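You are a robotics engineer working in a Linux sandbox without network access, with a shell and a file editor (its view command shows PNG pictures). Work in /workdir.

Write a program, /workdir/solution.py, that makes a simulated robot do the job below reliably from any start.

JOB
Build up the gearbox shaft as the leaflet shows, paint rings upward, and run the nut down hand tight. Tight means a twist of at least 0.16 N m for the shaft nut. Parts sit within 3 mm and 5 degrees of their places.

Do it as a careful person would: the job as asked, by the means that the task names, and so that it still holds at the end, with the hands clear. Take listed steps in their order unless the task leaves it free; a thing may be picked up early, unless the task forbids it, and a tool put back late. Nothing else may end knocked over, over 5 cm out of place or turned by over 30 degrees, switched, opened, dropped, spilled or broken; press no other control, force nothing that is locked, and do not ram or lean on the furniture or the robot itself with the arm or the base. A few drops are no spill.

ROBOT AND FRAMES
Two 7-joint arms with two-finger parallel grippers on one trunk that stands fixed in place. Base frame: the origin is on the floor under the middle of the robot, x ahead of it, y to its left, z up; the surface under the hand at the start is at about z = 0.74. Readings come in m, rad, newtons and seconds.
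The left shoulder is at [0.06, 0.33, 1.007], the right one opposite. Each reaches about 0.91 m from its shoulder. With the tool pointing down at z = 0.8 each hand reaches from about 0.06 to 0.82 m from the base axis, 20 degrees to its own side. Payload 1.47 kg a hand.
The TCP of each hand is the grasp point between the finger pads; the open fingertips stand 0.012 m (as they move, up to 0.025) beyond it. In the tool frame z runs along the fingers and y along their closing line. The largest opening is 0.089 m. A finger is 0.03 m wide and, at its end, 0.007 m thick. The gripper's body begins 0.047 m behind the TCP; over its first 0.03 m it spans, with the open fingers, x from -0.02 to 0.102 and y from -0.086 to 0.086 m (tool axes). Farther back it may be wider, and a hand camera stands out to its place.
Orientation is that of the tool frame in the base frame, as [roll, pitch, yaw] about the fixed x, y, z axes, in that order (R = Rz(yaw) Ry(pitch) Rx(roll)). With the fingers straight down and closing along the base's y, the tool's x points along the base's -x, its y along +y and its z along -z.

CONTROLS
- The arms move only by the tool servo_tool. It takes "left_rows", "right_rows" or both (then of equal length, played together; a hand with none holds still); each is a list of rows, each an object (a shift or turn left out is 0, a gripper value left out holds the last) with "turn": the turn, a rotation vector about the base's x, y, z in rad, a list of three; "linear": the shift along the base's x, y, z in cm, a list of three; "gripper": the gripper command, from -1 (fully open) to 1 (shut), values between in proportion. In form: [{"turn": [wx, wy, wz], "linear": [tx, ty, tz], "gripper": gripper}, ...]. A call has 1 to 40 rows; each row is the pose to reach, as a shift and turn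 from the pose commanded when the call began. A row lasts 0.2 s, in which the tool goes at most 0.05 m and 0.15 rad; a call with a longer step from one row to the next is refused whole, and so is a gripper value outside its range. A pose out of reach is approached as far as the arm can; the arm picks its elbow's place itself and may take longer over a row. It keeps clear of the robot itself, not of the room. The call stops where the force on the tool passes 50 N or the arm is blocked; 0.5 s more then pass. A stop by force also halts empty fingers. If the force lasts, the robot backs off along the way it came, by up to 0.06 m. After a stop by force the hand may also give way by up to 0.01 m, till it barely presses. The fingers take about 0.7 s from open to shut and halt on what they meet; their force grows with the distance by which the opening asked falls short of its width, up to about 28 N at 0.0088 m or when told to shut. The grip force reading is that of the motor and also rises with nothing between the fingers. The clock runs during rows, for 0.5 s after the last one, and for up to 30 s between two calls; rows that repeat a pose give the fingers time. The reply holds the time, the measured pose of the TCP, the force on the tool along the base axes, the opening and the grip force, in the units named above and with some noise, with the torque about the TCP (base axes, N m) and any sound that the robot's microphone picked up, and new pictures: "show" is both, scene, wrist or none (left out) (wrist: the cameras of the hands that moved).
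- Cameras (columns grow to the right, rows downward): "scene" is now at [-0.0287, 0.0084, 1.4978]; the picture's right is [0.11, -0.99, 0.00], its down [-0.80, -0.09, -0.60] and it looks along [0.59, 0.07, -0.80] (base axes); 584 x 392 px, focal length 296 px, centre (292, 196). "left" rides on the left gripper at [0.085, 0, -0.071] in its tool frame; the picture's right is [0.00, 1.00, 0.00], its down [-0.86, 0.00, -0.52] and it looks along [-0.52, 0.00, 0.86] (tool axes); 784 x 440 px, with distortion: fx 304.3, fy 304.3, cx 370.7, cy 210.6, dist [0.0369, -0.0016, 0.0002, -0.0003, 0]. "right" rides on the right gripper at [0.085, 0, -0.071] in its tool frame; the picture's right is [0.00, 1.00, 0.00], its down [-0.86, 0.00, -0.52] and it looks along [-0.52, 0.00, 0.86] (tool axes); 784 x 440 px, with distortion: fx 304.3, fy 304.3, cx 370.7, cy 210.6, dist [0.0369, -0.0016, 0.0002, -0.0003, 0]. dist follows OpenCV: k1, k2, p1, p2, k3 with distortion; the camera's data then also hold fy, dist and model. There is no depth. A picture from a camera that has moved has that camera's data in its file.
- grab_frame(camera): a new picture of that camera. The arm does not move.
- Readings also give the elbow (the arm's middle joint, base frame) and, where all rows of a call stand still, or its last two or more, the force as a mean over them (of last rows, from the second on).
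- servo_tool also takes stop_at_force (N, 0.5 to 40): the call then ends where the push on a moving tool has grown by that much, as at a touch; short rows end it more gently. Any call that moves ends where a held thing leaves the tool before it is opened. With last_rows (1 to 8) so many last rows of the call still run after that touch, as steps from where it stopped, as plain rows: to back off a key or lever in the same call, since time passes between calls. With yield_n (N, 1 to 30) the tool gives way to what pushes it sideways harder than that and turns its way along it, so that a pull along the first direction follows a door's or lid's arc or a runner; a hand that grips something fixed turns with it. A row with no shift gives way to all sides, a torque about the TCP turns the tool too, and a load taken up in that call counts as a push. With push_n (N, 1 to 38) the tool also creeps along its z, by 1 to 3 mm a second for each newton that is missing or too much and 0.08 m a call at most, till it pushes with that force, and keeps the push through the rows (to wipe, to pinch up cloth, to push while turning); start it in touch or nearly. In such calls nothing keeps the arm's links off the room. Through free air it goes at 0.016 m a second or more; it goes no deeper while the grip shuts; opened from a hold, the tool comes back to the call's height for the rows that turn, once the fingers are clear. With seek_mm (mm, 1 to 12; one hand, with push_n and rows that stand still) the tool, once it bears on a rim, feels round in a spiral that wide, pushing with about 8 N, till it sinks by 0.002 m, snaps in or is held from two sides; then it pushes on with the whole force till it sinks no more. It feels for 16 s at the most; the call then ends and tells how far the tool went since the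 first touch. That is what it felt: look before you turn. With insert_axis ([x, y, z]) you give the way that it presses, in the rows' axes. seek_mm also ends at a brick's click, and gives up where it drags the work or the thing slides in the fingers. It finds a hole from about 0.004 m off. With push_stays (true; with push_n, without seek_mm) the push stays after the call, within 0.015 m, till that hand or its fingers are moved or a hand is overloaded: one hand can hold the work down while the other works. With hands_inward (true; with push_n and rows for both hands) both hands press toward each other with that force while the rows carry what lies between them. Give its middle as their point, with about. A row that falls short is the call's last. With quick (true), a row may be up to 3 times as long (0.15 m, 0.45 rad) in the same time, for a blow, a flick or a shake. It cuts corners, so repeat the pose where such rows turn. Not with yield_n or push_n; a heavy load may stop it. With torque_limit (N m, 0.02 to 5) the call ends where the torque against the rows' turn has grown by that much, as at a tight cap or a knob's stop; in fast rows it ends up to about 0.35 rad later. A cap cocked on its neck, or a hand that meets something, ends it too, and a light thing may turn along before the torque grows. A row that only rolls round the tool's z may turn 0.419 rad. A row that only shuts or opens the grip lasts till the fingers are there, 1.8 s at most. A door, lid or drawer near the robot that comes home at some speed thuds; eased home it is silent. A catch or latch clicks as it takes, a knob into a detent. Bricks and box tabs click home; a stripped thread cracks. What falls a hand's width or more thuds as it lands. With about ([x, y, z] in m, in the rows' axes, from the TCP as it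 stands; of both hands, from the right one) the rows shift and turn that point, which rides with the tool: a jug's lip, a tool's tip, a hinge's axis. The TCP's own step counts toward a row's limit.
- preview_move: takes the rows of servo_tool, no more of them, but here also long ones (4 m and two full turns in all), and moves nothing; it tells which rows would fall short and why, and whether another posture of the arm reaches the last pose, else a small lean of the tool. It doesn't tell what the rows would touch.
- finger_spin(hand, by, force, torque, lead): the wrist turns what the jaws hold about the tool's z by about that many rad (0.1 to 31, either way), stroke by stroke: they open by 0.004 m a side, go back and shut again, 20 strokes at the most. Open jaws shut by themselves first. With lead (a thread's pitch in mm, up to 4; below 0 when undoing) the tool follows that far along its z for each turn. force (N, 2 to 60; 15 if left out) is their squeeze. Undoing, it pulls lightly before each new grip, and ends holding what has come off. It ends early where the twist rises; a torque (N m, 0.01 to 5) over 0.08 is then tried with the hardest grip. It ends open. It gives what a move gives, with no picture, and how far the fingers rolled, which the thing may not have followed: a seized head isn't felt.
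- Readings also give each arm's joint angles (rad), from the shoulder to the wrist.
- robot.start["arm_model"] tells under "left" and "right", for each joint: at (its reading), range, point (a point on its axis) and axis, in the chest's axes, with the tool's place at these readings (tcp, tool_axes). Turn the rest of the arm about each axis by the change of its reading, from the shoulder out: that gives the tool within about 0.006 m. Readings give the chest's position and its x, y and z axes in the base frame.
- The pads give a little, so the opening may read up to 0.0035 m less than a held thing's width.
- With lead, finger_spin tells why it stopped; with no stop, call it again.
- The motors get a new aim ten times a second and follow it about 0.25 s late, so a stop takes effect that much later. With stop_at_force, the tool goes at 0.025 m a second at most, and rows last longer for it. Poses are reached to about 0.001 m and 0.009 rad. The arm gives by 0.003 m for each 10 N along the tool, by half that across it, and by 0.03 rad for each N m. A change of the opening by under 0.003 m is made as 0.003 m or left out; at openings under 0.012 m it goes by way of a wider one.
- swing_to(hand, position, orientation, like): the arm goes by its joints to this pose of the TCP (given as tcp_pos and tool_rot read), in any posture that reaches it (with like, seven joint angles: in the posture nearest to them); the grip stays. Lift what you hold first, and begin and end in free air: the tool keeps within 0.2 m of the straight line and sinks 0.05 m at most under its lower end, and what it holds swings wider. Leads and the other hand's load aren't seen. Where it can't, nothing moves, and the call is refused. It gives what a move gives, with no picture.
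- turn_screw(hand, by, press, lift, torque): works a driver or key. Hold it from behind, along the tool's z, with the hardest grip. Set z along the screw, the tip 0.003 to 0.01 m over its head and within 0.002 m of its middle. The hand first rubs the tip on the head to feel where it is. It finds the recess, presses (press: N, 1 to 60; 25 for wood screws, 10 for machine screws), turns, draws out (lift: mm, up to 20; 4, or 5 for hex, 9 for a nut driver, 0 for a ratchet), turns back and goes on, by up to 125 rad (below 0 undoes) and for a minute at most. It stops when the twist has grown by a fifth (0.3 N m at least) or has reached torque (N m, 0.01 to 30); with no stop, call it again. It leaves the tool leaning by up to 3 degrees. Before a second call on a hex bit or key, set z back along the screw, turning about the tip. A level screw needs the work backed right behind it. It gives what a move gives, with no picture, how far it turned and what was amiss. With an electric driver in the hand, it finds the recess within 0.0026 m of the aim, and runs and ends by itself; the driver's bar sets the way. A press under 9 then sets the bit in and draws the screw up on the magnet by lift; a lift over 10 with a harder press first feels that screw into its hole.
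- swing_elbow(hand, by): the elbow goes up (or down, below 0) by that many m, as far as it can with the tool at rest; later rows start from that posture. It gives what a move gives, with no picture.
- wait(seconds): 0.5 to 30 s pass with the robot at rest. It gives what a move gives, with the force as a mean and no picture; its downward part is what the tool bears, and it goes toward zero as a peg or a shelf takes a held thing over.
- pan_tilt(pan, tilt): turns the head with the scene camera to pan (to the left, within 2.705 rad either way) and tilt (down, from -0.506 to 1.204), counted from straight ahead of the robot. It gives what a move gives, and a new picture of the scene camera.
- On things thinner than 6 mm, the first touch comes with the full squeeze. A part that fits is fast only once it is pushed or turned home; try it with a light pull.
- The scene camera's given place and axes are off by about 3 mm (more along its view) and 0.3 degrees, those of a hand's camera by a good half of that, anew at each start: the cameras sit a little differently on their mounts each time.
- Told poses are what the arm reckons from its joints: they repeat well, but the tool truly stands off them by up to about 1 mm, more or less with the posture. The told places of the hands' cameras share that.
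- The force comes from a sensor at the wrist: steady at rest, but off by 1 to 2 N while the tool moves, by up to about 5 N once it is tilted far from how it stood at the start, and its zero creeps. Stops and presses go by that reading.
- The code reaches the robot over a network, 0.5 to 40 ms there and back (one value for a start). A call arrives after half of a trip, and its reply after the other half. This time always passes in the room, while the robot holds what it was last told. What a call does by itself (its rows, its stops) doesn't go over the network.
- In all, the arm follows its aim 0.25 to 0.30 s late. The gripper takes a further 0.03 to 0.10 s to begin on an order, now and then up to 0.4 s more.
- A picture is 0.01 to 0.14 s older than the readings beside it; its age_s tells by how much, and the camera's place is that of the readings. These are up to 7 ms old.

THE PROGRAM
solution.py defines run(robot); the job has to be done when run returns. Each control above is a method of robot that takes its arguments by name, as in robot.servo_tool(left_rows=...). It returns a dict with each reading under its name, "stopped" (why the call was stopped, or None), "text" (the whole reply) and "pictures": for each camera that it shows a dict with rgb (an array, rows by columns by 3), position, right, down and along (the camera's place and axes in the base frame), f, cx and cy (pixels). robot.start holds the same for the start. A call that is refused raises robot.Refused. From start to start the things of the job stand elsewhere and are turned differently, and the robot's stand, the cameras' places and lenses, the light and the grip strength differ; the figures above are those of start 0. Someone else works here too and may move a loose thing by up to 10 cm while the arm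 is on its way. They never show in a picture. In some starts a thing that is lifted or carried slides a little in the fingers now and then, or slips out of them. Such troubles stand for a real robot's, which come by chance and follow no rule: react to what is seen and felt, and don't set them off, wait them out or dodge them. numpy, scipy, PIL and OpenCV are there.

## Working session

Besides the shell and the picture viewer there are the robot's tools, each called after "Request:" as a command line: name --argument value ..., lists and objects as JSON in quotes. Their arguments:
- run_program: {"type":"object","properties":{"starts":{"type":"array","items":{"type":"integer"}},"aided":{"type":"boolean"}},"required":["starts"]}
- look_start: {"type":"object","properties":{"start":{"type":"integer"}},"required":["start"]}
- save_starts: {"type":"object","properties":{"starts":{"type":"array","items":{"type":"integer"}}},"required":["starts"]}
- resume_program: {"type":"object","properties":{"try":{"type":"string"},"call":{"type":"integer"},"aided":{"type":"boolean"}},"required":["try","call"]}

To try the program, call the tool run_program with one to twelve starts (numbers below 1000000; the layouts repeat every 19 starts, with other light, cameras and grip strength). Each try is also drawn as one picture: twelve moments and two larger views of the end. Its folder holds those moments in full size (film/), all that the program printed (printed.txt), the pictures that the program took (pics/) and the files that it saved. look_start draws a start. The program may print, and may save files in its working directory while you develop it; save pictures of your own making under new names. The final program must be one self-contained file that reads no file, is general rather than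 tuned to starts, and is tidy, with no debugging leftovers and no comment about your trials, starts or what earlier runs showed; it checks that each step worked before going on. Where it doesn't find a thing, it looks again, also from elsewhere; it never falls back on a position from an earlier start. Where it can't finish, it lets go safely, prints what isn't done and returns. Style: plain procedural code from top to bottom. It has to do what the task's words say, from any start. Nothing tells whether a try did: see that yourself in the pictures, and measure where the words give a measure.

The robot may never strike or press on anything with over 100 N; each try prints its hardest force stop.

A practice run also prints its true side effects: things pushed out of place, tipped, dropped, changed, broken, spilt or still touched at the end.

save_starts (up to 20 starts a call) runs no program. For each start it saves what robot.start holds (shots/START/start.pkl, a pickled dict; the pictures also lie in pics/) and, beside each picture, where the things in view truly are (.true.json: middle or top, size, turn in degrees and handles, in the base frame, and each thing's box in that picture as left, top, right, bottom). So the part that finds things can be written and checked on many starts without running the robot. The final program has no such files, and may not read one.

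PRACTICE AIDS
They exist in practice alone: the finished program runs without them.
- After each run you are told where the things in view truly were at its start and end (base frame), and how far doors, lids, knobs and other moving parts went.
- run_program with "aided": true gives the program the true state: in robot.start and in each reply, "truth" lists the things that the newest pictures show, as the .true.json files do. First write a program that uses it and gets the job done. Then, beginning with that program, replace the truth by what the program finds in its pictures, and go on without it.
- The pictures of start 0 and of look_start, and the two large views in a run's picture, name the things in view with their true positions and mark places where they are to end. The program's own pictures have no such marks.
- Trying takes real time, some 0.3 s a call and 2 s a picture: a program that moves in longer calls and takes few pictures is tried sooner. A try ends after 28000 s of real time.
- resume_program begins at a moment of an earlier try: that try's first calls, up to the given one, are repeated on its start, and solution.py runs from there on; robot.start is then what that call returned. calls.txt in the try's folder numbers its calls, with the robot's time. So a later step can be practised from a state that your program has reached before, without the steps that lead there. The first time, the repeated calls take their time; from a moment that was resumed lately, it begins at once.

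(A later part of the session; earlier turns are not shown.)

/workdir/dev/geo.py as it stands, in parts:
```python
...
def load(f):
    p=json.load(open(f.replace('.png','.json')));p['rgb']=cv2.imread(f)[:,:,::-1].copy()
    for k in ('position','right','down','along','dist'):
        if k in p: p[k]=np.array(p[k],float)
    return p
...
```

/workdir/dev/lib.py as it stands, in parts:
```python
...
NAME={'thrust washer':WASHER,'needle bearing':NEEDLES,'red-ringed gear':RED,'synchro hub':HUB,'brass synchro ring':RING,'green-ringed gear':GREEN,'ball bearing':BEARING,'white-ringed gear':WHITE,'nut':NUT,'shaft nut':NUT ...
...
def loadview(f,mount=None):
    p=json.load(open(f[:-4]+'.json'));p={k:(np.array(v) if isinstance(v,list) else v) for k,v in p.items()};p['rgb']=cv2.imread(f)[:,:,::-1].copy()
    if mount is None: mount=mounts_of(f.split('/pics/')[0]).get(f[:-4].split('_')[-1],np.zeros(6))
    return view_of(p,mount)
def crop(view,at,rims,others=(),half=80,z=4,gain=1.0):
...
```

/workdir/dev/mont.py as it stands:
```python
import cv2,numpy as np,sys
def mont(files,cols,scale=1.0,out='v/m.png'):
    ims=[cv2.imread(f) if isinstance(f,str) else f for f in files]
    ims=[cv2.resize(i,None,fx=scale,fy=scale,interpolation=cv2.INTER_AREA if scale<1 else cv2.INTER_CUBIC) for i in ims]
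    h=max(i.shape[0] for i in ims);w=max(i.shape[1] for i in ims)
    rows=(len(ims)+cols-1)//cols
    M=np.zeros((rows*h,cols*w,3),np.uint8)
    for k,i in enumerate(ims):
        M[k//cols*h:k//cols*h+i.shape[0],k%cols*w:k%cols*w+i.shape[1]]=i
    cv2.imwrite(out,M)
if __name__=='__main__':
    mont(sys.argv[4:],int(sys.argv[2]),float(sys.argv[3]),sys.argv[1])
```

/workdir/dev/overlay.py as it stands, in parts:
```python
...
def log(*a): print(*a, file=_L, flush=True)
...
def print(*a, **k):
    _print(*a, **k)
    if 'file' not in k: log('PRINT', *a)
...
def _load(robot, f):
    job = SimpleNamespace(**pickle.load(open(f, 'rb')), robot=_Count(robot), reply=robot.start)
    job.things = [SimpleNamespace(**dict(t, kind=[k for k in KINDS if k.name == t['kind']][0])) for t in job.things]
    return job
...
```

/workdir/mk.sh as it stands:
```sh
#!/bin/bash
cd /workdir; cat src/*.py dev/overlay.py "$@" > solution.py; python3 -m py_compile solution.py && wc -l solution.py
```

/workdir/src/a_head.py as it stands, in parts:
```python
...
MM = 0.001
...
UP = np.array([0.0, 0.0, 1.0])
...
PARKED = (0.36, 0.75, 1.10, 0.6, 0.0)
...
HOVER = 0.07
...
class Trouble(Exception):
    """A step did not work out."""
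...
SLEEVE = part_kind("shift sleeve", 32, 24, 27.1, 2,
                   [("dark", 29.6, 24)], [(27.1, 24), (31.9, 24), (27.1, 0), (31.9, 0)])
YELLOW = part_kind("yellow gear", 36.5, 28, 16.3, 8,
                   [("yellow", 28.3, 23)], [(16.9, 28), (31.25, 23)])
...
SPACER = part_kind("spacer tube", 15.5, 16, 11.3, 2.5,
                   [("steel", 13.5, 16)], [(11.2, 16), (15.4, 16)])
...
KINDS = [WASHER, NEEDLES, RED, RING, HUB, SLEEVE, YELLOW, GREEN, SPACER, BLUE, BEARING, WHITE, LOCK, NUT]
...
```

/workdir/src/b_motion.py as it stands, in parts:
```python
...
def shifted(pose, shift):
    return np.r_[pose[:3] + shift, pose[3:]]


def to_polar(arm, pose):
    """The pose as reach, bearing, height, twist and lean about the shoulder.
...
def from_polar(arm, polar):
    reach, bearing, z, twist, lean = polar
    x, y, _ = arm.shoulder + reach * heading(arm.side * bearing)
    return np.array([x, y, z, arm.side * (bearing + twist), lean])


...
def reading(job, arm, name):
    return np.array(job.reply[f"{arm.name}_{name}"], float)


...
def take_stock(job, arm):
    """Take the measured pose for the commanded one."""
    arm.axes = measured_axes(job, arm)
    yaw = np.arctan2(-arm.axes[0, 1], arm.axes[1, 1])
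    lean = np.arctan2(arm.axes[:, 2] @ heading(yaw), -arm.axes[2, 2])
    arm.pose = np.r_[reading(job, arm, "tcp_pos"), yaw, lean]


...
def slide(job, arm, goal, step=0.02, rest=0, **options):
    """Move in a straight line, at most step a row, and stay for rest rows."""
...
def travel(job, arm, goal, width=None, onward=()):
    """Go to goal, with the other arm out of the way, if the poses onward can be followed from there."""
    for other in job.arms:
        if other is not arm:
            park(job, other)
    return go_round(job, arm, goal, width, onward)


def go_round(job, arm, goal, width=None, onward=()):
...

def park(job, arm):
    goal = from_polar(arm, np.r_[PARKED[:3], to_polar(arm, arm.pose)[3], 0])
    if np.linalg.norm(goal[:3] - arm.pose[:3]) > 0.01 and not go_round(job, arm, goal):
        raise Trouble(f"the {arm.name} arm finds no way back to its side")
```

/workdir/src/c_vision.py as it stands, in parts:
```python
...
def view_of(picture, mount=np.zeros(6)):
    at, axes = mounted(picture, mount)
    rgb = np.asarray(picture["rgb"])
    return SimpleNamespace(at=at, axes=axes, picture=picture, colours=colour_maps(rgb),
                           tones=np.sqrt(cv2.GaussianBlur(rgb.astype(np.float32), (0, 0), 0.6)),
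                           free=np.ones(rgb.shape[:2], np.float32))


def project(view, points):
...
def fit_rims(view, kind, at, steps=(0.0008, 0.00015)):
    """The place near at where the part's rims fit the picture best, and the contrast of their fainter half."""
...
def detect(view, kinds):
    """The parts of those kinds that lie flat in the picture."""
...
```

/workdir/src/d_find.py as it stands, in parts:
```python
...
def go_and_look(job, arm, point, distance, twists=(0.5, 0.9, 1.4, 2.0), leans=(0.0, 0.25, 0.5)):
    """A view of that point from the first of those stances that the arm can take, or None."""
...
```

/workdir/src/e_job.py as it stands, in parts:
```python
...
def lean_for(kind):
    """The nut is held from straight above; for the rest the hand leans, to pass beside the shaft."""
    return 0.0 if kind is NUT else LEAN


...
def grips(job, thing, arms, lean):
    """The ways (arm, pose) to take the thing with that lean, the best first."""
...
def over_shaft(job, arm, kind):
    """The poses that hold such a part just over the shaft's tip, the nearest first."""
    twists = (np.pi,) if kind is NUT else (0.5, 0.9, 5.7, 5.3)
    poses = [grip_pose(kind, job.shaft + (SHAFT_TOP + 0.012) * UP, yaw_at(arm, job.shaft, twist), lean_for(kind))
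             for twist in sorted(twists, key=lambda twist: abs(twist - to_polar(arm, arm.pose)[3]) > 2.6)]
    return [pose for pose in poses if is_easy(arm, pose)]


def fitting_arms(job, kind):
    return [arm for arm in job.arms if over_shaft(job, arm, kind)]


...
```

View /workdir/v/m.png

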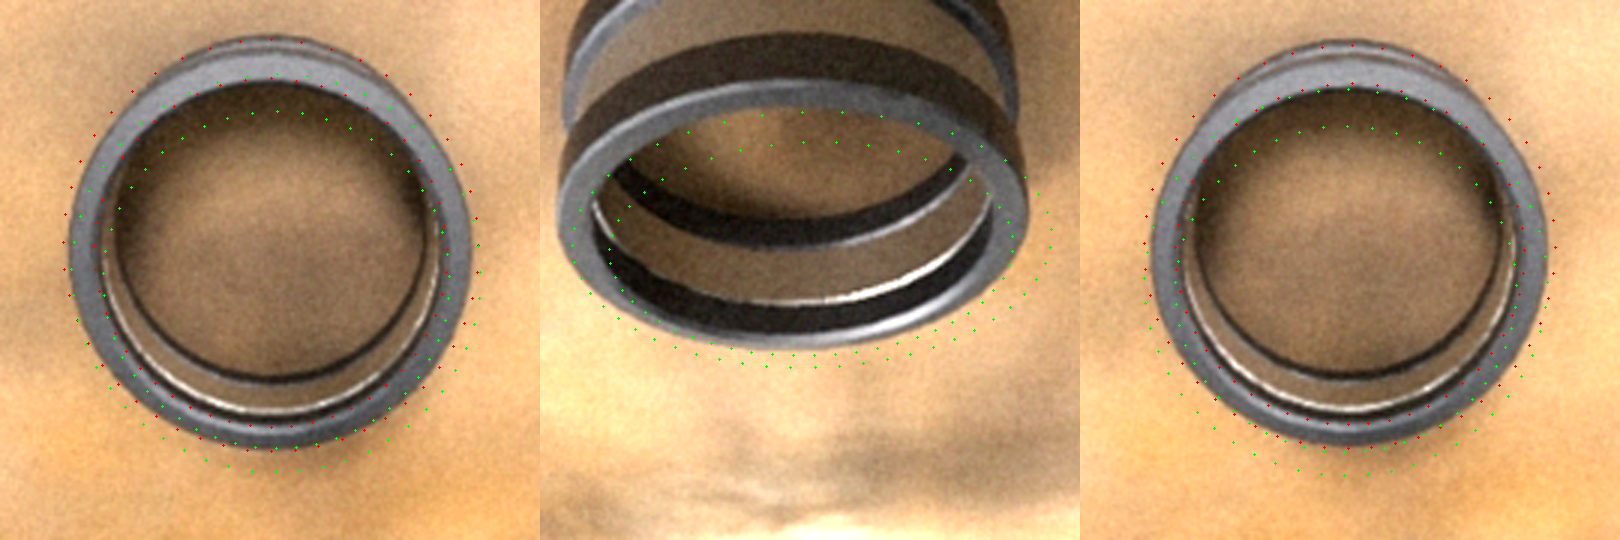

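```bash
cd /workdir && cat > dev/t.py <<'EOF'
exec(open('/workdir/dev/lib.py').read())
s=10
T={}
for f in glob.glob(f'shots/{s}/pics/*.true.json'):
    for t in json.load(open(f))['things']:
        if t['name'] in NAME: T[tuple(t['centre'])]=t
ims=[]
for f in sorted(glob.glob(f'runs/016_start{s}/pics/*right.png'))[1:19]:
    v=loadview(f);out=[]
    for d in detect(v,KINDS):
        e=min((d.at[:2]-t['centre'][:2] for t in T.values()),key=np.linalg.norm)
        if np.linalg.norm(e)<.02: out.append(f'{d.kind.name[:8]} {np.round(e/MM,1)}')
    print(f[-13:],v.at,v.axes[:,2],*out[:4])
    if f[-13:-10] in ('184','255','261'): ims.append(v.picture['rgb'][240:440,60:660,::-1].copy())
mont(ims,1,1.0)
EOF
python3 dev/t.py
```

```text
041_right.png [ 0.34 -0.22  1.1 ] [ 0.5  -0.17 -0.85] spacer t [-1.3  0.1] blue gea [-0.6 -0.6] lock was [ 0.3 -0.6] thrust w [-0.5 -0.1]
045_right.png [ 0.59 -0.21  1.1 ] [ 0.49 -0.2  -0.85] yellow g [ 2.5 -0.8] synchro  [ 0.9 -0.4]
048_right.png [0.49 0.   1.06] [ 0.72 -0.03 -0.7 ] needle b [ 3.1 -0.5] yellow g [ 3.5 -2.6] shift sl [ 0.9 -0.8]
052_right.png [ 0.34 -0.03  1.1 ] [ 0.51  0.09 -0.85] white ge [ 1.3 -0.4] spacer t [-1.2  0.3] thrust w [1.1 0.5] needle b [ 2.4 -0.6]
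055_right.png [ 0.32 -0.23  0.83] [ 0.89 -0.36 -0.26]
059_right.png [ 0.41 -0.26  0.91] [ 0.49 -0.2  -0.85] lock was [ 1.1 -0.8] spacer t [-0.4 -0.3] synchro  [-0.8  0.1]
062_right.png [ 0.48 -0.23  0.91] [-0.17 -0.5  -0.85] spacer t [ 0.1 -0.1] synchro  [-0.9  0.3]
066_right.png [ 0.52 -0.3   0.91] [-0.5   0.18 -0.85] spacer t [ 0.2 -0.6] lock was [ 1. -0.]
069_right.png [ 0.51 -0.17  0.86] [-0.27 -0.83 -0.49] spacer t [-0.4 -0.3] synchro  [-1.  0.]
184_right.png [ 0.53 -0.28  0.89] [ 0.47 -0.23 -0.85] synchro  [0.1 0. ] shift sl [ 0.9 -0.1]
187_right.png [ 0.48 -0.23  0.83] [ 0.74 -0.62 -0.27] synchro  [0.9 0.1]
195_right.png [0.47 0.08 1.01] [ 0.95  0.17 -0.27] green ge [4.3 0.6]
208_right.png [0.47 0.08 0.83] [ 0.95  0.17 -0.27]
255_right.png [ 0.56 -0.17  0.9 ] [ 0.51 -0.13 -0.85] shift sl [-4.3  0.3]
258_right.png [ 0.62 -0.08  0.83] [-0.17 -0.95 -0.27]
261_right.png [ 0.55 -0.17  0.9 ] [ 0.51 -0.13 -0.85] shift sl [-5.3  2. ]
265_right.png [ 0.62 -0.07  0.83] [-0.17 -0.95 -0.26]
268_right.png [ 0.55 -0.17  0.9 ] [ 0.51 -0.13 -0.85] shift sl [-5.4  2.1]
```

View /workdir/v/m.png

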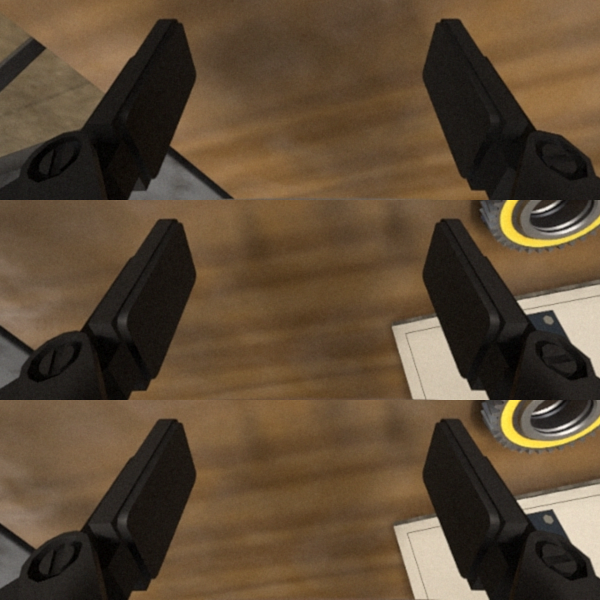

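```bash
cd /workdir && cat > dev/t.py <<'EOF'
exec(open('/workdir/dev/lib.py').read())
ims=[]
for n,K,at in ((255,YELLOW,[.706,-.063,.74]),(261,YELLOW,[.706,-.063,.74]),(258,SPACER,[.467,-.285,.74]),(208,SLEEVE,[.606,-.188,.74]),(195,SLEEVE,[.606,-.188,.74])):
    v=loadview(f'runs/016_start10/pics/{n}_right.png');at=np.array(at)
    a,s=fit_rims(v,K,at,(0.0015,.0005,.00015));print(n,K.name,(a-at)/MM,s,project(v,at))
    if n>250: ims.append(crop(v,a,K.rims,[at],half=90,z=3,gain=1.5))
mont(ims,3,1.0)
EOF
python3 dev/t.py; sed -n 212,226p runs/016_start10/calls.txt
```

```text
255 yellow gear [-5.85 -4.15  0.  ] 1.2060064 [596.55 230.31]
261 yellow gear [-8.  -2.7  0. ] 1.174268 [593.7  234.84]
258 spacer tube [1.15 4.65 0.  ] 1.1410422 [227.47 182.55]
208 shift sleeve [-8.6 -8.6  0. ] 0.0 [-318.14  -12.7 ]
195 shift sleeve [-8.6 -8.6  0. ] 0.0 [-290.92 -326.98]
212 381.2 s servo_tool
213 382.4 s servo_tool
214 383.8 s servo_tool
215 383.8 s preview_move
216 388.6 s servo_tool
217 388.6 s preview_move
218 393.5 s servo_tool
219 393.6 s grab_frame
220 394.3 s preview_move
221 397.6 s servo_tool
222 397.7 s grab_frame
223 397.7 s preview_move
224 401.1 s servo_tool
225 401.1 s grab_frame
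226 401.8 s preview_move
```

View /workdir/v/m.png

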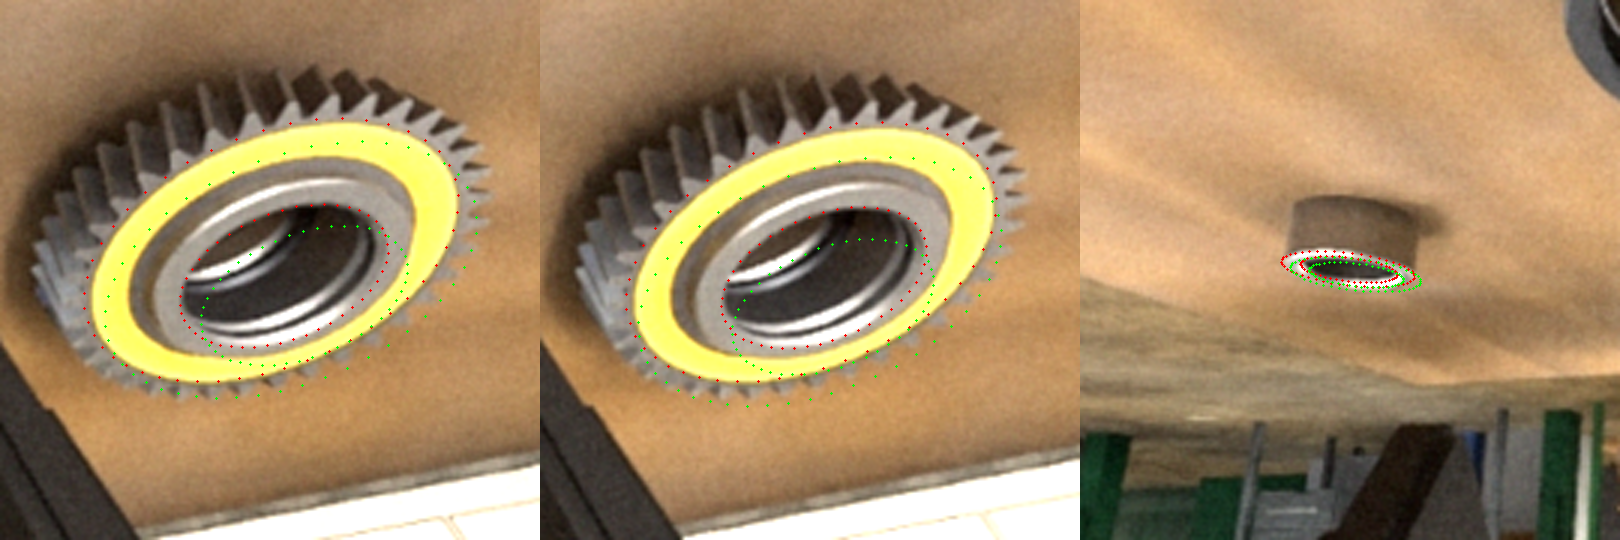

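```bash
cd /workdir && cat > dev/x2.py <<'EOF'
def run(robot):
    job = _load(robot, '/workdir/runs/016_start10/job214.pkl')
    for arm in job.arms: take_stock(job, arm)
    arm = job.arms[1]
    log(robot.start['text'])
    def shot(tag):
        r = robot.grab_frame(camera='right'); v = view_of(r['pictures']['right'], job.mounts['right'])
        log(tag, [(t['name'], t['tilt'], t['centre']) for t in r['truth'] if 'sleeve' in t['name'] or 'yellow' in t['name']], [d.at / MM for d in detect(v, [SLEEVE])], v.at / MM, reading(job, arm, 'joint angles'))
    shot('now')
    job.reply = robot.wait(seconds=3); shot('waited')
    for sh in ([0, 0, .02], [-.03, 0, 0], [0, -.04, 0], [-.03, -.04, 0]):
        slide(job, arm, shifted(arm.pose, np.array(sh)), rest=2); shot(sh)
    park(job, arm)
    go_and_look(job, arm, np.array([.606, -.188, .764]), .15); shot('again')
    log(job.reply['text'])
EOF
./mk.sh dev/x2.py
```

```text
1186 solution.py
```

Request:
resume_program --try "016_start10" --call 218 --aided true

```text
start 10: the program ran to its end; ended at 413 s after 17 calls; force stops 0; side effects: none; picture: runs/017_start10/film.png
truly, at the start (base frame, m): thrust washer middle [0.417, 0.26, 0.754], turned -88.0 degrees; needle bearing middle [0.695, 0.044, 0.754], turned -92.0 degrees; red-ringed gear middle [0.638, 0.482, 0.754], turned -20.0 degrees; brass synchro ring middle [0.57, -0.3, 0.744], turned -74.0 degrees; synchro hub middle [0.785, 0.436, 0.746], turned 110.0 degrees; shift sleeve middle [0.606, -0.188, 0.752], turned -161.0 degrees; brass synchro ring middle [0.535, 0.549, 0.744], turned 77.0 degrees; needle bearing middle [0.49, 0.418, 0.754], turned 90.0 degrees; yellow-ringed gear middle [0.706, -0.063, 0.754], turned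 -100.0 degrees; thrust washer middle [0.453, -0.04, 0.754], turned -87.0 degrees; green-ringed gear middle [0.709, 0.184, 0.749], turned 77.0 degrees; spacer tube middle [0.467, -0.285, 0.748], turned -60.0 degrees; blue-ringed gear middle [0.552, -0.052, 0.749], turned -172.0 degrees; ball bearing middle [0.502, 0.35, 0.747], turned -94.0 degrees; white-ringed gear middle [0.455, 0.142, 0.749], turned 58.0 degrees; dark lock washer middle [0.491, -0.146, 0.754], turned -82.0 degrees
truly, at the end (base frame, m): thrust washer middle [0.585, 0.1, 0.788], turned -113.0 degrees; needle bearing middle [0.695, 0.044, 0.754], turned -92.0 degrees; red-ringed gear middle [0.585, 0.1, 0.804], turned -66.0 degrees; brass synchro ring middle [0.584, 0.099, 0.814], turned -24.0 degrees; synchro hub middle [0.585, 0.1, 0.824], turned 66.0 degrees; shift sleeve middle [0.606, -0.188, 0.752], turned -161.0 degrees; brass synchro ring middle [0.535, 0.549, 0.744], turned 77.0 degrees; needle bearing middle [0.585, 0.1, 0.804], turned 54.0 degrees; yellow-ringed gear middle [0.706, -0.063, 0.754], turned -100.0 degrees; thrust washer middle [0.453, -0.04, 0.754], turned -87.0 degrees; green-ringed gear middle [0.709, 0.184, 0.749], turned 77.0 degrees; spacer tube middle [0.467, -0.285, 0.748], turned -60.0 degrees; blue-ringed gear middle [0.552, -0.052, 0.749], turned -172.0 degrees; ball bearing middle [0.502, 0.35, 0.747], turned -94.0 degrees; white-ringed gear middle [0.455, 0.142, 0.749], turned 58.0 degrees; dark lock washer middle [0.491, -0.146, 0.754], turned -82.0 degrees
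```

```bash
cd /workdir && cut -c1-330 runs/017_start10/log.txt
```

```text
clock: 393.5
left_tcp_pos: [0.3237, 0.5754, 1.1003]
left_tool_rot: [3.136, 0.003, -1.805]
left_wrist_force: [-0.3, -0.2, -0.1]
left_torque: [0.04, -0.06, 0.01]
left_grip_width: 0.0666
left_gripper_force: 0.0
left_joint angles: [1.957, 0.422, -2.801, 2.042, 0.131, 1.499, -2.686]
left_elbow: [0.048, 0.2539, 1.295]
right_tcp_pos: [0.6412, -0.1962, 0.8313]
right_tool_rot: [3.138, -0.002, 2.892]
right_wrist_force: [-0.1, -0.7, -0.8]
right_torque: [0.12, -0.02, 0.0]
right_grip_width: 0.0887
right_gripper_force: 0.1
right_joint angles: [2.726, -0.75, -2.32, 1.628, -0.614, 1.038, -2.297]
right_elbow: [0.2822, -0.3859, 1.1968]
right joints allow a turn about the tool's z of: [5.585, -0.873]
chest position: [-0.0002, -0.0002, 1.0071]
chest axes: [[1.0, 0.0001, 0.0], [-0.0001, 1.0, 0.0], [0.0, 0.0, 1.0]]
head pan, tilt: [-0.002, 0.932]
now [('shift sleeve', 0, [0.606, -0.188, 0.752]), ('yellow-ringed gear', 0, [0.706, -0.063, 0.754])] [array([ 601.73, -187.75,  740.  ])] [ 558.85 -174.12  902.29] [ 2.73 -0.75 -2.32  1.63 -0.61  1.04 -2.3 ]
waited [('shift sleeve', 0, [0.606, -0.188, 0.752]), ('yellow-ringed gear', 0, [0.706, -0.063, 0.754])] [array([ 601.78, -187.65,  740.  ])] [ 558.75 -174.32  902.39] [ 2.73 -0.75 -2.32  1.63 -0.61  1.04 -2.3 ]
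[0, 0, 0.02] [('shift sleeve', 0, [0.606, -0.188, 0.752]), ('yellow-ringed gear', 0, [0.706, -0.063, 0.754])] [array([ 602.34, -187.6 ,  740.  ])] [ 559.65 -174.52  923.29] [ 2.71 -0.73 -2.29  1.61 -0.6   1.08 -2.31]
[-0.03, 0, 0] [('shift sleeve', 0, [0.606, -0.188, 0.752]), ('yellow-ringed gear', 0, [0.706, -0.063, 0.754])] [array([ 601.23, -188.04,  740.  ])] [ 529.25 -173.73  922.59] [ 2.66 -0.64 -2.27  1.76 -0.57  1.02 -2.29]
[0, -0.04, 0] [('shift sleeve', 0, [0.606, -0.188, 0.752]), ('yellow-ringed gear', 0, [0.706, -0.063, 0.754])] [array([ 601.37, -189.16,  740.  ])] [ 529.45 -213.93  922.79] [ 2.57 -0.61 -2.26  1.8  -0.55  1.   -2.36]
[-0.03, -0.04, 0] [('shift sleeve', 0, [0.606, -0.188, 0.752]), ('yellow-ringed gear', 0, [0.706, -0.063, 0.754])] [array([ 602.5, -189. ,  740. ])] [ 499.15 -254.13  922.49] [ 2.41 -0.5  -2.21  1.96 -0.5   0.93 -2.44]
again [('shift sleeve', 0, [0.606, -0.188, 0.752]), ('yellow-ringed gear', 0, [0.706, -0.063, 0.754])] [array([ 601.7 , -187.74,  740.  ])] [ 558.95 -175.82  906.19] [ 2.7  -0.76 -2.29  1.62 -0.64  1.06 -2.29]
clock: 412.8
left_tcp_pos: [0.3236, 0.5756, 1.1003]
left_tool_rot: [3.136, 0.003, -1.805]
left_wrist_force: [0.0, -0.1, 0.3]
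left_torque: [0.04, -0.02, 0.01]
left_grip_width: 0.0666
left_gripper_force: 0.0
left_joint angles: [1.955, 0.422, -2.801, 2.042, 0.131, 1.499, -2.688]
left_elbow: [0.048, 0.2539, 1.295]
right_tcp_pos: [0.6414, -0.1976, 0.8355]
right_tool_rot: [3.141, 0.0, 2.897]
right_wrist_force: [0.2, -0.4, -0.5]
right_torque: [0.06, 0.03, 0.0]
right_grip_width: 0.0887
right_gripper_force: 0.0
right_joint angles: [2.702, -0.761, -2.285, 1.623, -0.642, 1.059, -2.29]
right_elbow: [0.282, -0.3911, 1.1951]
right joints allow a turn about the tool's z of: [5.585, -0.873]
chest position: [-0.0002, -0.0002, 1.0071]
chest axes: [[1.0, 0.0001, 0.0], [-0.0001, 1.0, 0.0], [0.0, 0.0, 1.0]]
head pan, tilt: [-0.002, 0.932]
```

```bash
cd /workdir && cat runs/016_start10/pics/000_right.json; echo; cat runs/016_start10/pics/184_right.json; echo; cat runs/016_start10/pics/255_right.json; echo; python3 - <<'EOF'
import pickle,json,numpy as np
from scipy.spatial.transform import Rotation as R
np.set_printoptions(precision=4,suppress=True)
s=pickle.load(open('shots/10/start.pkl','rb'))
for tcp,rot,p in ((s['right_tcp_pos'],s['right_tool_rot'],s['pictures']['right']),([0.6412,-0.1962,0.8313],[3.138,-0.002,2.892],json.load(open('runs/016_start10/pics/255_right.json')))):
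    A=R.from_euler('xyz',rot).as_matrix()
    print(A.T@(np.array(p['position'])-tcp),A.T@p['along'],A.T@p['right'])
EOF
grep -h "STEP\|felt shaft\|spy\|lower\|PRESS" runs/016_start10/log.txt | cut -c1-110
```

```text
{"position": [0.286, -0.1227, 1.2672], "right": [-0.0026, 1.0, 0.0039], "down": [0.8574, 0.0002, 0.5148], "along": [0.5148, 0.0047, -0.8573], "f": 304.3, "cx": 370.7, "cy": 210.6, "fy": 304.3, "dist": [0.0369, -0.0016, 0.0002, -0.0003, 0], "model": "radial", "age_s": 0.037}
{"position": [0.5246, -0.2771, 0.8906], "right": [0.4285, 0.9035, -0.0076], "down": [0.7766, -0.3639, 0.5143], "along": [0.4619, -0.2262, -0.8576], "f": 304.3, "cx": 370.7, "cy": 210.6, "fy": 304.3, "dist": [0.0369, -0.0016, 0.0002, -0.0003, 0], "model": "radial", "age_s": 0.024}
{"position": [0.5579, -0.1748, 0.9033], "right": [0.2469, 0.969, 0.0009], "down": [0.8301, -0.212, 0.5158], "along": [0.5, -0.1267, -0.8567], "f": 304.3, "cx": 370.7, "cy": 210.6, "fy": 304.3, "dist": [0.0369, -0.0016, 0.0002, -0.0003, 0], "model": "radial", "age_s": 0.044}
[ 0.0861  0.0008 -0.0717] [-0.5165 -0.0001  0.8563] [0.001  1.     0.0007]
[ 0.0861  0.0004 -0.0718] [-0.5175 -0.0023  0.8557] [0.0001 1.     0.0027]
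STEP thrust washer 46.0 t 72.2 real 75 call 59
   spy over off [ 0.97  0.73 -0.77] tilt 0 [243. 248.]
   lower 214: 213.7 t 104.4 e [-0.28 -0.45 -0.33] F [-0.1, -0.5, -0.5] w 0.0479  
  felt shaft left [-4.28 -1.15]
   lower 126: 126.0 t 119.8 e [-0.8  -0.04 -0.03] F [0.6, -0.4, -0.6] w 0.0479  
   lower 41: 47.4 t 129.5 e [-0.6  -0.14  0.  ] F [0.2, -0.9, 0.7] w 0.0479 STOP 
   spy down off [ 1.67  0.63 -0.37] tilt 0 [47. 51.]
STEP needle bearing 50.0 t 134.4 real 140 call 90
   spy over off [ 0.4   0.66 -0.32] tilt 1 [243. 272.]
   lower 214: 213.7 t 160.3 e [-0.93  0.67 -0.28] F [0.1, -0.8, -0.5] w 0.0313  
  felt shaft left [2.27 0.77]
   lower 126: 125.9 t 177.1 e [ 0.43 -0.33 -0.08] F [0.4, -0.3, 0.1] w 0.0313  
   lower 45: 117.5 t 179.0 e [ 0.43 -0.03  0.  ] F [-0.4, -0.6, -0.5] w 0.0313 STOP 
   spy down off [0.6  0.26 0.48] tilt 0 [118. 146.]
   PRESS 48.9 t 192.7 e [ 0.65 -0.51  0.  ] F [-0.3, -0.4, 0.3] w 0.0309 STOP 
STEP red gear 50.0 t 197.8 real 193 call 122
   spy over off [-0.09 -0.17  0.4 ] tilt 0 [243. 271.]
   lower 214: 214.0 t 225.1 e [0.83 0.32 0.  ] F [-0.1, -0.6, -5.9] w 0.0813  
  felt shaft left [1.03 0.32]
   lower 82: 82.1 t 244.4 e [-0.14 -0.63  0.1 ] F [0.0, -0.3, -5.7] w 0.0813  
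   lower 45: 50.3 t 248.8 e [-0.14 -0.23  0.  ] F [0.4, -0.1, -3.0] w 0.0813 STOP 
   spy down off [ 0.31  0.43 -0.3 ] tilt 0 [50. 78.]
STEP synchro ring 70.0 t 253.8 real 247 call 149
   spy over off [ 0.34  0.55 -0.74] tilt 0 [242. 251.]
   lower 214: 214.6 t 284.9 e [-0.23 -0.42  0.64] F [0.8, -0.3, -1.1] w 0.053  
  felt shaft right [-0.03 -0.82]
   lower 82: 82.2 t 307.1 e [-0.59 -0.42  0.24] F [0.8, -0.3, -0.9] w 0.053  
   lower 65: 71.8 t 309.5 e [-0.09  0.58  0.  ] F [0.4, -0.2, 0.0] w 0.053 STOP 
   spy down off [-0.76  0.35 -1.84] tilt 0 [70. 78.]
   PRESS 72.4 t 316.4 e [0.03 0.66 0.  ] F [0.5, -0.3, 0.1] w 0.0473 STOP 
   PRESS 71.7 t 318.9 e [0. 0. 0.] F [-1.5, -1.2, 10.0] w 0.0479  
STEP synchro hub 78.0 t 325.1 real 316 call 185
   spy over off [ 1.18  0.89 -1.32] tilt 0 [242. 255.]
   lower 214: 213.6 t 357.1 e [ 0.14 -0.01 -0.38] F [-0.2, -0.4, -1.1] w 0.053  
  felt shaft left [-0.26 -0.21]
   lower 126: 125.4 t 373.1 e [ 0.23 -0.55 -0.58] F [-0.1, -0.2, -2.0] w 0.053  
   lower 73: 78.4 t 378.9 e [ 0.43 -0.45  0.  ] F [0.0, -0.5, -0.2] w 0.053 STOP 
   spy down off [ 0.68  0.89 -0.42] tilt 0 [78. 90.]
STEP shift sleeve 70.0 t 383.8 real 369 call 214
```

```bash
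cd /workdir && cat > dev/x2.py <<'EOF'
def run(robot):
    job = _load(robot, '/workdir/runs/016_start10/job214.pkl')
    for arm in job.arms: take_stock(job, arm)
    arm = job.arms[1]
    def shot(tag, arm=arm):
        r = robot.grab_frame(camera=arm.name); v = view_of(r['pictures'][arm.name], job.mounts[arm.name])
        out = []
        for d in detect(v, KINDS):
            e = min((d.at[:2] - t['centre'][:2] for t in r['truth']), key=np.linalg.norm)
            if np.linalg.norm(e) < .02: out.append(f'{d.kind.name[:8]} {np.round(e/MM,1)}')
        log(tag, v.at / MM, reading(job, arm, 'joint angles'), *out)
    shot('now')
    for p in ([.467, -.285, .756], [.491, -.146, .756], [.552, -.052, .76]):
        go_and_look(job, arm, np.array(p), .15); shot('close')
    go_and_look(job, arm, job.shaft + [-.12, -.36, 0], .38); shot('high')
    go_and_look(job, arm, np.array([.606, -.188, .764]), .15); shot('again')
    for like in ([1.028, -0.332, -0.347, 1.744, -0.112, 1.712, -2.457], [0, 0.7, 0.5, 1.744, -0.112, 1.0, -2.457], [-1, 0.7, 1, 1.744, -0.112, 1.0, -2.457]):
        try:
            job.reply = robot.swing_to(hand='right', position=reading(job, arm, 'tcp_pos').tolist(), orientation=reading(job, arm, 'tool_rot').tolist(), like=like); shot('swung')
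        except robot.Refused as e: log(e)
    for by in (-.05, .1):
        job.reply = robot.swing_elbow(hand='right', by=by); shot('elbow')
EOF
./mk.sh dev/x2.py
```

```text
1193 solution.py
```

Request:
resume_program --try "016_start10" --call 218 --aided true

```text
start 10: the program ran to its end; ended at 419 s after 31 calls; force stops 0; side effects: none; picture: runs/018_start10/film.png
truly, at the start (base frame, m): thrust washer middle [0.417, 0.26, 0.754], turned -88.0 degrees; needle bearing middle [0.695, 0.044, 0.754], turned -92.0 degrees; red-ringed gear middle [0.638, 0.482, 0.754], turned -20.0 degrees; brass synchro ring middle [0.57, -0.3, 0.744], turned -74.0 degrees; synchro hub middle [0.785, 0.436, 0.746], turned 110.0 degrees; shift sleeve middle [0.606, -0.188, 0.752], turned -161.0 degrees; brass synchro ring middle [0.535, 0.549, 0.744], turned 77.0 degrees; needle bearing middle [0.49, 0.418, 0.754], turned 90.0 degrees; yellow-ringed gear middle [0.706, -0.063, 0.754], turned -100.0 degrees; thrust washer middle [0.453, -0.04, 0.754], turned -87.0 degrees; green-ringed gear middle [0.709, 0.184, 0.749], turned 77.0 degrees; spacer tube middle [0.467, -0.285, 0.748], turned -60.0 degrees; blue-ringed gear middle [0.552, -0.052, 0.749], turned -172.0 degrees; ball bearing middle [0.502, 0.35, 0.747], turned -94.0 degrees; white-ringed gear middle [0.455, 0.142, 0.749], turned 58.0 degrees; dark lock washer middle [0.491, -0.146, 0.754], turned -82.0 degrees
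truly, at the end (base frame, m): needle bearing middle [0.695, 0.044, 0.754], turned -92.0 degrees; red-ringed gear middle [0.585, 0.1, 0.804], turned -66.0 degrees; synchro hub middle [0.585, 0.1, 0.824], turned 66.0 degrees; shift sleeve middle [0.606, -0.188, 0.752], turned -161.0 degrees; brass synchro ring middle [0.535, 0.549, 0.744], turned 77.0 degrees; yellow-ringed gear middle [0.706, -0.063, 0.754], turned -100.0 degrees; thrust washer middle [0.453, -0.04, 0.754], turned -87.0 degrees; green-ringed gear middle [0.709, 0.184, 0.749], turned 77.0 degrees; spacer tube middle [0.467, -0.285, 0.748], turned -60.0 degrees; blue-ringed gear middle [0.552, -0.052, 0.749], turned -172.0 degrees; ball bearing middle [0.502, 0.35, 0.747], turned -94.0 degrees; white-ringed gear middle [0.455, 0.142, 0.749], turned 58.0 degrees; dark lock washer middle [0.491, -0.146, 0.754], turned -82.0 degrees; shaft nut middle [0.47, 0.063, 0.747], turned -100.0 degrees; washer rest middle [0.491, -0.146, 0.748], turned -82.0 degrees; washer rest middle [0.453, -0.04, 0.748], turned -87.0 degrees
```

```bash
cd /workdir && cut -c1-330 runs/018_start10/log.txt; python3 -c "
import pickle
s=pickle.load(open('shots/10/start.pkl','rb'))
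m=s['arm_model']['right']
print([ (j['range']) for j in m['joints']] if 'joints' in m else m)"
```

```text
now [ 558.85 -174.12  902.29] [ 2.73 -0.75 -2.32  1.63 -0.61  1.04 -2.3 ] shift sl [-4.3  0.2]
close [ 422.21 -266.25  898.89] [ 2.15 -0.27 -2.08  2.32 -0.35  0.73 -2.43] spacer t [-2.6  0.3] lock was [-1.8 -2.7]
close [ 442.87 -140.3   898.89] [ 2.6  -0.5  -2.17  2.07 -0.56  0.86 -2.29] lock was [-2.7 -0.6] spacer t [-3.2  2. ] blue gea [-5.  -3.2]
close [503.7  -51.52 902.79] [ 2.93 -0.81 -2.22  1.61 -0.7   1.09 -2.25] blue gea [-4.5 -0.9]
high [ 348.59 -219.5  1099.69] [ 1.32 -0.59 -0.87  2.18 -0.45  1.4  -2.18] shaft nu [-0.7 -1.4] spacer t [-2.8  0.7] blue gea [-2.8 -1. ] lock was [-1.5 -0.3] thrust w [-2.2 -0.3] shift sl [-3.9  0.3]
again [ 558.95 -174.73  905.89] [ 2.67 -0.79 -2.23  1.62 -0.69  1.08 -2.26] shift sl [-4.3  0.3]
swung [ 559.55 -174.43  905.79] [ 0.13  0.57  0.11  1.65 -0.08  0.93 -2.62] shift sl [ 0.2 -0.9]
swung [ 559.65 -173.93  905.39] [-0.06  0.59  0.35  1.65 -0.25  0.94 -2.51] shift sl [ 0.1 -0.7]
swung [ 560.05 -173.43  905.49] [-0.36  0.72  0.76  1.62 -0.57  1.03 -2.32] shift sl [-0.8 -1. ]
elbow [ 560.55 -173.53  905.89] [-0.59  0.98  1.17  1.58 -0.95  1.24 -2.14] shift sl [-2.5 -0.2]
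elbow [ 560.25 -173.03  905.99] [-0.13  0.62  0.44  1.64 -0.32  0.96 -2.47] shift sl [-0.2 -0.7]
{'at': [0.9533, -0.27471, -0.28798, 1.64811, -0.07278, 1.75475, -2.48133], 'range': [[-3.05433, 3.05433], [-2.02458, 2.05949], [-3.05433, 3.05433], [-0.05236, 3.15905], [-3.05433, 3.05433], [-1.65806, 3.10669], [-3.05433, 3.05433]], 'point': [[0.06, -0.33, 0.0], [0.06, -0.33, 0.0], [0.014, -0.3948, 0.282], [0.0542, -0.364, 0.2957], [0.3123, -0.1709, 0.435], [0.3123, -0.1709, 0.435], [0.3721, -0.1236, 0.3381]], 'axis': [[0.0, 0.0, 1.0], [-0.8153, 0.579, 0.0], [-0.1571, -0.2212, 0.9625], [-0.6235, 0.778, 0.0771], [0.7757, 0.6034, 0.185], [-0.6148, 0.7887, 0.0056], [-0.0018, 0.0057, -1.0]], 'slides': [False, False, False, False, False, False, False], 'tcp': [0.3718, -0.1227, 0.1883], 'tool_axes': [[-1.0, -0.0019, 0.0018], [-0.0019, 1.0, 0.0057], [-0.0018, 0.0057, -1.0]]}
```

```bash
cd /workdir && python3 - <<'EOF'
s=open('src/b_motion.py').read()
s=s[:s.index('def park(job, arm):')]+'''def is_wound(job, arm):
    return abs(reading(job, arm, "joint angles")[2]) > 0.4


def park(job, arm):
    """Take the arm to its side and unwind its shoulder there: its readings agree best within one posture."""
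    goal = from_polar(arm, np.r_[PARKED[:3], to_polar(arm, arm.pose)[3], 0])
    if np.linalg.norm(goal[:3] - arm.pose[:3]) > 0.01 and not go_round(job, arm, goal):
        raise Trouble(f"the {arm.name} arm finds no way back to its side")
    if is_wound(job, arm) and not arm.load:
        log("  unwind", arm.name, reading(job, arm, "joint angles"))
        like = [-PARKED[1], -0.2, 0.0, 2.0, 0.0, 1.4, float(reading(job, arm, "joint angles")[6])]
        job.reply = job.robot.swing_to(hand=arm.name, position=reading(job, arm, "tcp_pos").tolist(),
                                       orientation=reading(job, arm, "tool_rot").tolist(), like=like)
        take_stock(job, arm)
        log("  unwound", reading(job, arm, "joint angles"))
'''
open('src/b_motion.py','w').write(s)
EOF
cat > dev/x3.py <<'EOF'
def do_step(job, kind, gate, seat):
    log('STEP', kind.name)
    things = [t for t in job.things if t.kind is kind and not hasattr(t, 'used')]
    if not things: return
    thing = things[0]; thing.used = 1
    ways = grips(job, thing, fitting_arms(job, kind), lean_for(kind))
    if not ways: return
    arm, pose = ways[0]
    if is_wound(job, arm): park(job, arm)
    J = lambda tag: log('   ', tag, arm.name, to_polar(arm, arm.pose), reading(job, arm, 'joint angles'))
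    go_and_look(job, arm, thing.at, .15); J('look')
    travel(job, arm, shifted(pose, HOVER * UP)); J('hover')
    travel(job, arm, over_shaft(job, arm, kind)[0]); J('shaft')
STEPS = STEPS[:9]
_ff = find_fixtures
def find_fixtures(job):
    _ff(job)
    for arm in job.arms: log(reading(job, arm, 'joint angles')); park(job, arm)
_look = look
def look(job, arm):
    if not job.mounts['left'].any(): log('survey', arm.name, to_polar(arm, arm.pose), reading(job, arm, 'joint angles'))
    return _look(job, arm)
EOF
./mk.sh dev/x3.py
```

```text
1205 solution.py
```

Request:
run_program --starts '[10]' --aided true

```text
start 10: the program ran to its end; ended at 223 s after 141 calls; force stops 0; side effects: none; picture: runs/019_start10/film.png
truly, at the start (base frame, m): thrust washer middle [0.417, 0.26, 0.754], turned -88.0 degrees; needle bearing middle [0.695, 0.044, 0.754], turned -92.0 degrees; red-ringed gear middle [0.638, 0.482, 0.754], turned -20.0 degrees; brass synchro ring middle [0.57, -0.3, 0.744], turned -74.0 degrees; synchro hub middle [0.785, 0.436, 0.746], turned 110.0 degrees; shift sleeve middle [0.606, -0.188, 0.752], turned -161.0 degrees; brass synchro ring middle [0.535, 0.549, 0.744], turned 77.0 degrees; needle bearing middle [0.49, 0.418, 0.754], turned 90.0 degrees; yellow-ringed gear middle [0.706, -0.063, 0.754], turned -100.0 degrees; thrust washer middle [0.453, -0.04, 0.754], turned -87.0 degrees; green-ringed gear middle [0.709, 0.184, 0.749], turned 77.0 degrees; spacer tube middle [0.467, -0.285, 0.748], turned -60.0 degrees; blue-ringed gear middle [0.552, -0.052, 0.749], turned -172.0 degrees; ball bearing middle [0.502, 0.35, 0.747], turned -94.0 degrees; white-ringed gear middle [0.455, 0.142, 0.749], turned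 58.0 degrees; dark lock washer middle [0.491, -0.146, 0.754], turned -82.0 degrees
truly, at the end (base frame, m): thrust washer middle [0.417, 0.26, 0.754], turned -88.0 degrees; needle bearing middle [0.695, 0.044, 0.754], turned -92.0 degrees; red-ringed gear middle [0.638, 0.482, 0.754], turned -20.0 degrees; brass synchro ring middle [0.57, -0.3, 0.744], turned -74.0 degrees; synchro hub middle [0.785, 0.436, 0.746], turned 110.0 degrees; shift sleeve middle [0.606, -0.188, 0.752], turned -161.0 degrees; brass synchro ring middle [0.535, 0.549, 0.744], turned 77.0 degrees; needle bearing middle [0.49, 0.418, 0.754], turned 90.0 degrees; yellow-ringed gear middle [0.62, -0.024, 0.754], turned -99.0 degrees; thrust washer middle [0.453, -0.04, 0.754], turned -87.0 degrees; green-ringed gear middle [0.709, 0.184, 0.749], turned 77.0 degrees; spacer tube middle [0.467, -0.285, 0.748], turned -60.0 degrees; blue-ringed gear middle [0.552, -0.052, 0.749], turned -172.0 degrees; ball bearing middle [0.502, 0.35, 0.747], turned -94.0 degrees; white-ringed gear middle [0.455, 0.142, 0.749], turned 58.0 degrees; dark lock washer middle [0.491, -0.146, 0.754], turned -82.0 degrees
the shaft is built up and its nut is tight
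```

```bash
cd /workdir && cut -c1-150 runs/019_start10/log.txt | tr -s ' '
```

```text
[ 0.57 -0.77 -0.85 2. -0.55 1.69 -1.98]
 unwind left [ 0.57 -0.77 -0.85 2. -0.55 1.69 -1.98]
 unwound [-0.31 -0.42 -0.34 2.04 -0.14 1.5 -2.41]
[ 0.31 -0.61 -0.74 2.03 -0.4 1.58 -2.14]
 unwind right [ 0.31 -0.61 -0.74 2.03 -0.4 1.58 -2.14]
 unwound [-0.48 -0.41 -0.22 2.05 -0.08 1.49 -2.46]
survey left [0.39 0.28 1.03 0.55 0. ] [-0.07 -0.31 -0.18 2.18 -0.06 1.27 -2.54]
survey left [0.62 0.18 1.03 0.53 0. ] [-0.08 0.55 -0.15 1.12 0.08 1.48 -2.65]
survey left [ 0.62 -0.21 1.03 0.53 0. ] [ 0.19 0.52 0.02 1.16 -0.01 1.46 -2.6 ]
survey left [ 0.38 -0.33 1.03 0.55 0. ] [ 0.23 -0.33 0.08 2.2 0.03 1.27 -2.62]
survey left [ 0.41 -0. 0.84 0.55 0.75] [-0.74 -0.15 0.82 2.69 -1.79 0.33 -0.8 ]
survey left [0.47 0.08 0.84 0.47 0. ] [-0.74 0.22 0.68 2.22 -0.21 0.76 -2.52]
survey left [0.43 0.11 0.84 1.94 0. ] [-0.63 0.07 0.52 2.37 -0.06 0.71 -1.16]
survey left [0.41 0.01 0.84 3.63 0. ] [-0.49 0.02 0.48 2.42 -0.02 0.7 0.51]
survey left [0.45 0.01 0.84 2.03 0.5 ] [-0.37 0.39 0.6 1.98 -0.63 1.26 -0.54]
survey right [ 0.37 -0.23 1.03 0.55 -0. ] [-0.01 -0.36 0.21 2.21 0.07 1.28 -2.66]
survey right [ 0.61 -0.15 1.03 0.53 0. ] [ 0.02 0.51 0.2 1.19 -0.1 1.46 -2.56]
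survey right [ 0.62 -0.55 1.01 0.58 0.25] [ 0.33 0.37 0.34 1.51 -0.31 1.09 -2.36]
survey right [ 0.48 -0.72 1.03 0.54 0. ] [ 0.28 0.01 0.45 1.85 -0.01 1.28 -2.6 ]
survey right [ 0.37 -0.16 0.84 0.55 0.75] [-0.24 -0.24 0.49 2.8 -1.77 0.33 -0.8 ]
survey right [ 0.43 -0.08 0.84 0.47 0. ] [-0.04 0.07 0.12 2.36 -0.01 0.71 -2.66]
survey right [ 0.4 -0.04 0.84 1.93 0. ] [-0.03 -0.03 0.07 2.48 0.01 0.69 -1.21]
survey right [ 0.38 -0.15 0.84 3.63 0. ] [-0.02 -0.07 0.17 2.53 0.03 0.68 0.47]
survey right [ 0.42 -0.14 0.84 2.04 0.5 ] [ 0.1 0.25 0.24 2.12 -0.49 1.17 -0.61]
shaft [586.96 99.95 740. ] mounts [-2.03 -0.05 -1.14 -6.03 2.6 0.68] [ 0.62 0.91 1.09 -4.75 -1.42 1.33] things 16 t 75.5
survey err [ 0.08 -0.57] [0.56 0.5 ] 15 15
STEP thrust washer
 look left [ 0.4 -0.15 0.82 0.46 0. ] [-0.25 0.01 0.4 2.5 -0.01 0.64 -2.67]
 hover left [ 0.36 -0.2 0.85 0.73 0.75] [-0.69 -0.66 1.18 2.96 -0.56 0.07 -1.53]
 shaft left [ 0.57 -0.42 1.01 0.5 0.75] [-0.34 -0.02 0.82 2.18 -0.89 0.48 -1.86]
STEP needle bearing
 look left [0.47 0.24 0.81 0.46 0. ] [-0.42 0.25 0.19 2.23 -0.07 0.67 -2.62]
 hover left [0.43 0.19 0.85 0.68 0.75] [-0.18 -0.05 0.11 2.6 -1.53 0.51 -0.96]
 shaft left [ 0.57 -0.42 1.02 0.5 0.75] [ 0.21 -0.04 0.28 2.16 -0.84 0.51 -1.92]
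STEP red gear
 look left [0.63 0.28 0.81 0.47 0. ] [-0.38 0.72 0.12 1.48 -0.1 0.95 -2.61]
 hover left [0.6 0.26 0.83 0.62 0.75] [ 0.45 0.51 -0.73 2.1 -1.15 0.17 -1.28]
 shaft left [ 0.57 -0.41 1.01 0.5 0.75] [ 0.67 -0.01 -0.19 2.17 -0.92 0.49 -1.84]
STEP synchro ring
 unwind left [ 0.27 -0.59 -0.73 2.03 -0.38 1.58 -2.25]
 unwound [-0.49 -0.41 -0.2 2.05 -0.08 1.49 -2.56]
 look right [ 0.54 -0.03 0.81 0.47 0. ] [ 0.01 0.45 0.01 1.93 -0.01 0.78 -2.66]
 hover right [ 0.51 -0.06 0.84 0.76 0.75] [ 0.7 0.22 -0.53 2.34 -1.36 0.47 -1.01]
 shaft right [ 0.68 -0.69 1.01 0.5 0.75] [ 0.92 0.32 -0.19 1.77 -0.71 0.51 -2.03]
STEP synchro hub
 unwind right [ 0.15 -0.53 -0.66 2.03 -0.32 1.55 -2.32]
 unwound [-0.53 -0.4 -0.17 2.04 -0.07 1.49 -2.57]
 look left [0.75 0.16 0.82 0.49 0.25] [-0.12 1.03 -0. 0.97 -0.15 0.94 -2.54]
 hover left [0.73 0.14 0.84 0.73 0.75] [ 0.33 0.85 -0.52 1.52 -0.52 0.42 -1.77]
 shaft left [ 0.57 -0.41 1.01 0.5 0.75] [ 0.91 -0.02 -0.42 2.17 -0.91 0.5 -1.86]
STEP shift sleeve
 unwind left [ 0.41 -0.66 -0.79 2.02 -0.46 1.62 -2.17]
 unwound [-0.49 -0.4 -0.2 2.04 -0.08 1.5 -2.55]
 look right [ 0.6 -0.22 0.81 0.47 0. ] [ 0.04 0.61 0.21 1.67 -0.16 0.87 -2.57]
 hover right [ 0.56 -0.26 0.84 2. 0.75] [ 0.66 0.85 -0.26 1.28 -0.4 1.51 -0.83]
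 shaft right [ 0.68 -0.69 1.01 0.5 0.75] [ 0.75 0.32 0. 1.76 -0.8 0.54 -1.98]
STEP synchro ring
STEP needle bearing
 unwind right [-0.02 -0.48 -0.55 2.04 -0.24 1.53 -2.4 ]
 unwound [-0.53 -0.4 -0.17 2.04 -0.07 1.49 -2.57]
 look left [ 0.7 -0.37 0.81 1.35 0. ] [ 0.3 1.06 0.15 0.87 -0.14 1.22 -1.74]
 hover left [ 0.7 -0.43 0.85 1.3 0.75] [ 0.74 0.91 -0.17 1.19 -0.69 1.11 -1.3 ]
 shaft left [ 0.57 -0.42 1.02 0.5 0.75] [ 0.62 -0.04 -0.13 2.17 -0.87 0.52 -1.9 ]
STEP yellow gear
 unwind left [ 0.17 -0.55 -0.67 2.03 -0.33 1.56 -2.31]
 unwound [-0.49 -0.4 -0.2 2.04 -0.07 1.5 -2.56]
 look right [ 0.71 -0.34 0.81 1.35 0. ] [ 0.27 1.07 0.16 0.86 -0.14 1.22 -1.73]
 hover right [ 0.7 -0.39 0.84 0.91 0.75] [ 0.68 0.74 -0.2 1.53 -0.89 0.69 -1.41]
 shaft right [ 0.68 -0.69 1.01 0.5 0.75] [ 0.68 0.32 0.08 1.75 -0.82 0.57 -1.98]
PRINT the shaft is built up and its nut is tight
 unwind right [-0.07 -0.47 -0.51 2.04 -0.22 1.52 -2.42]
 unwound [-0.65 -0.4 -0.08 2.05 -0.03 1.49 -2.61]
```

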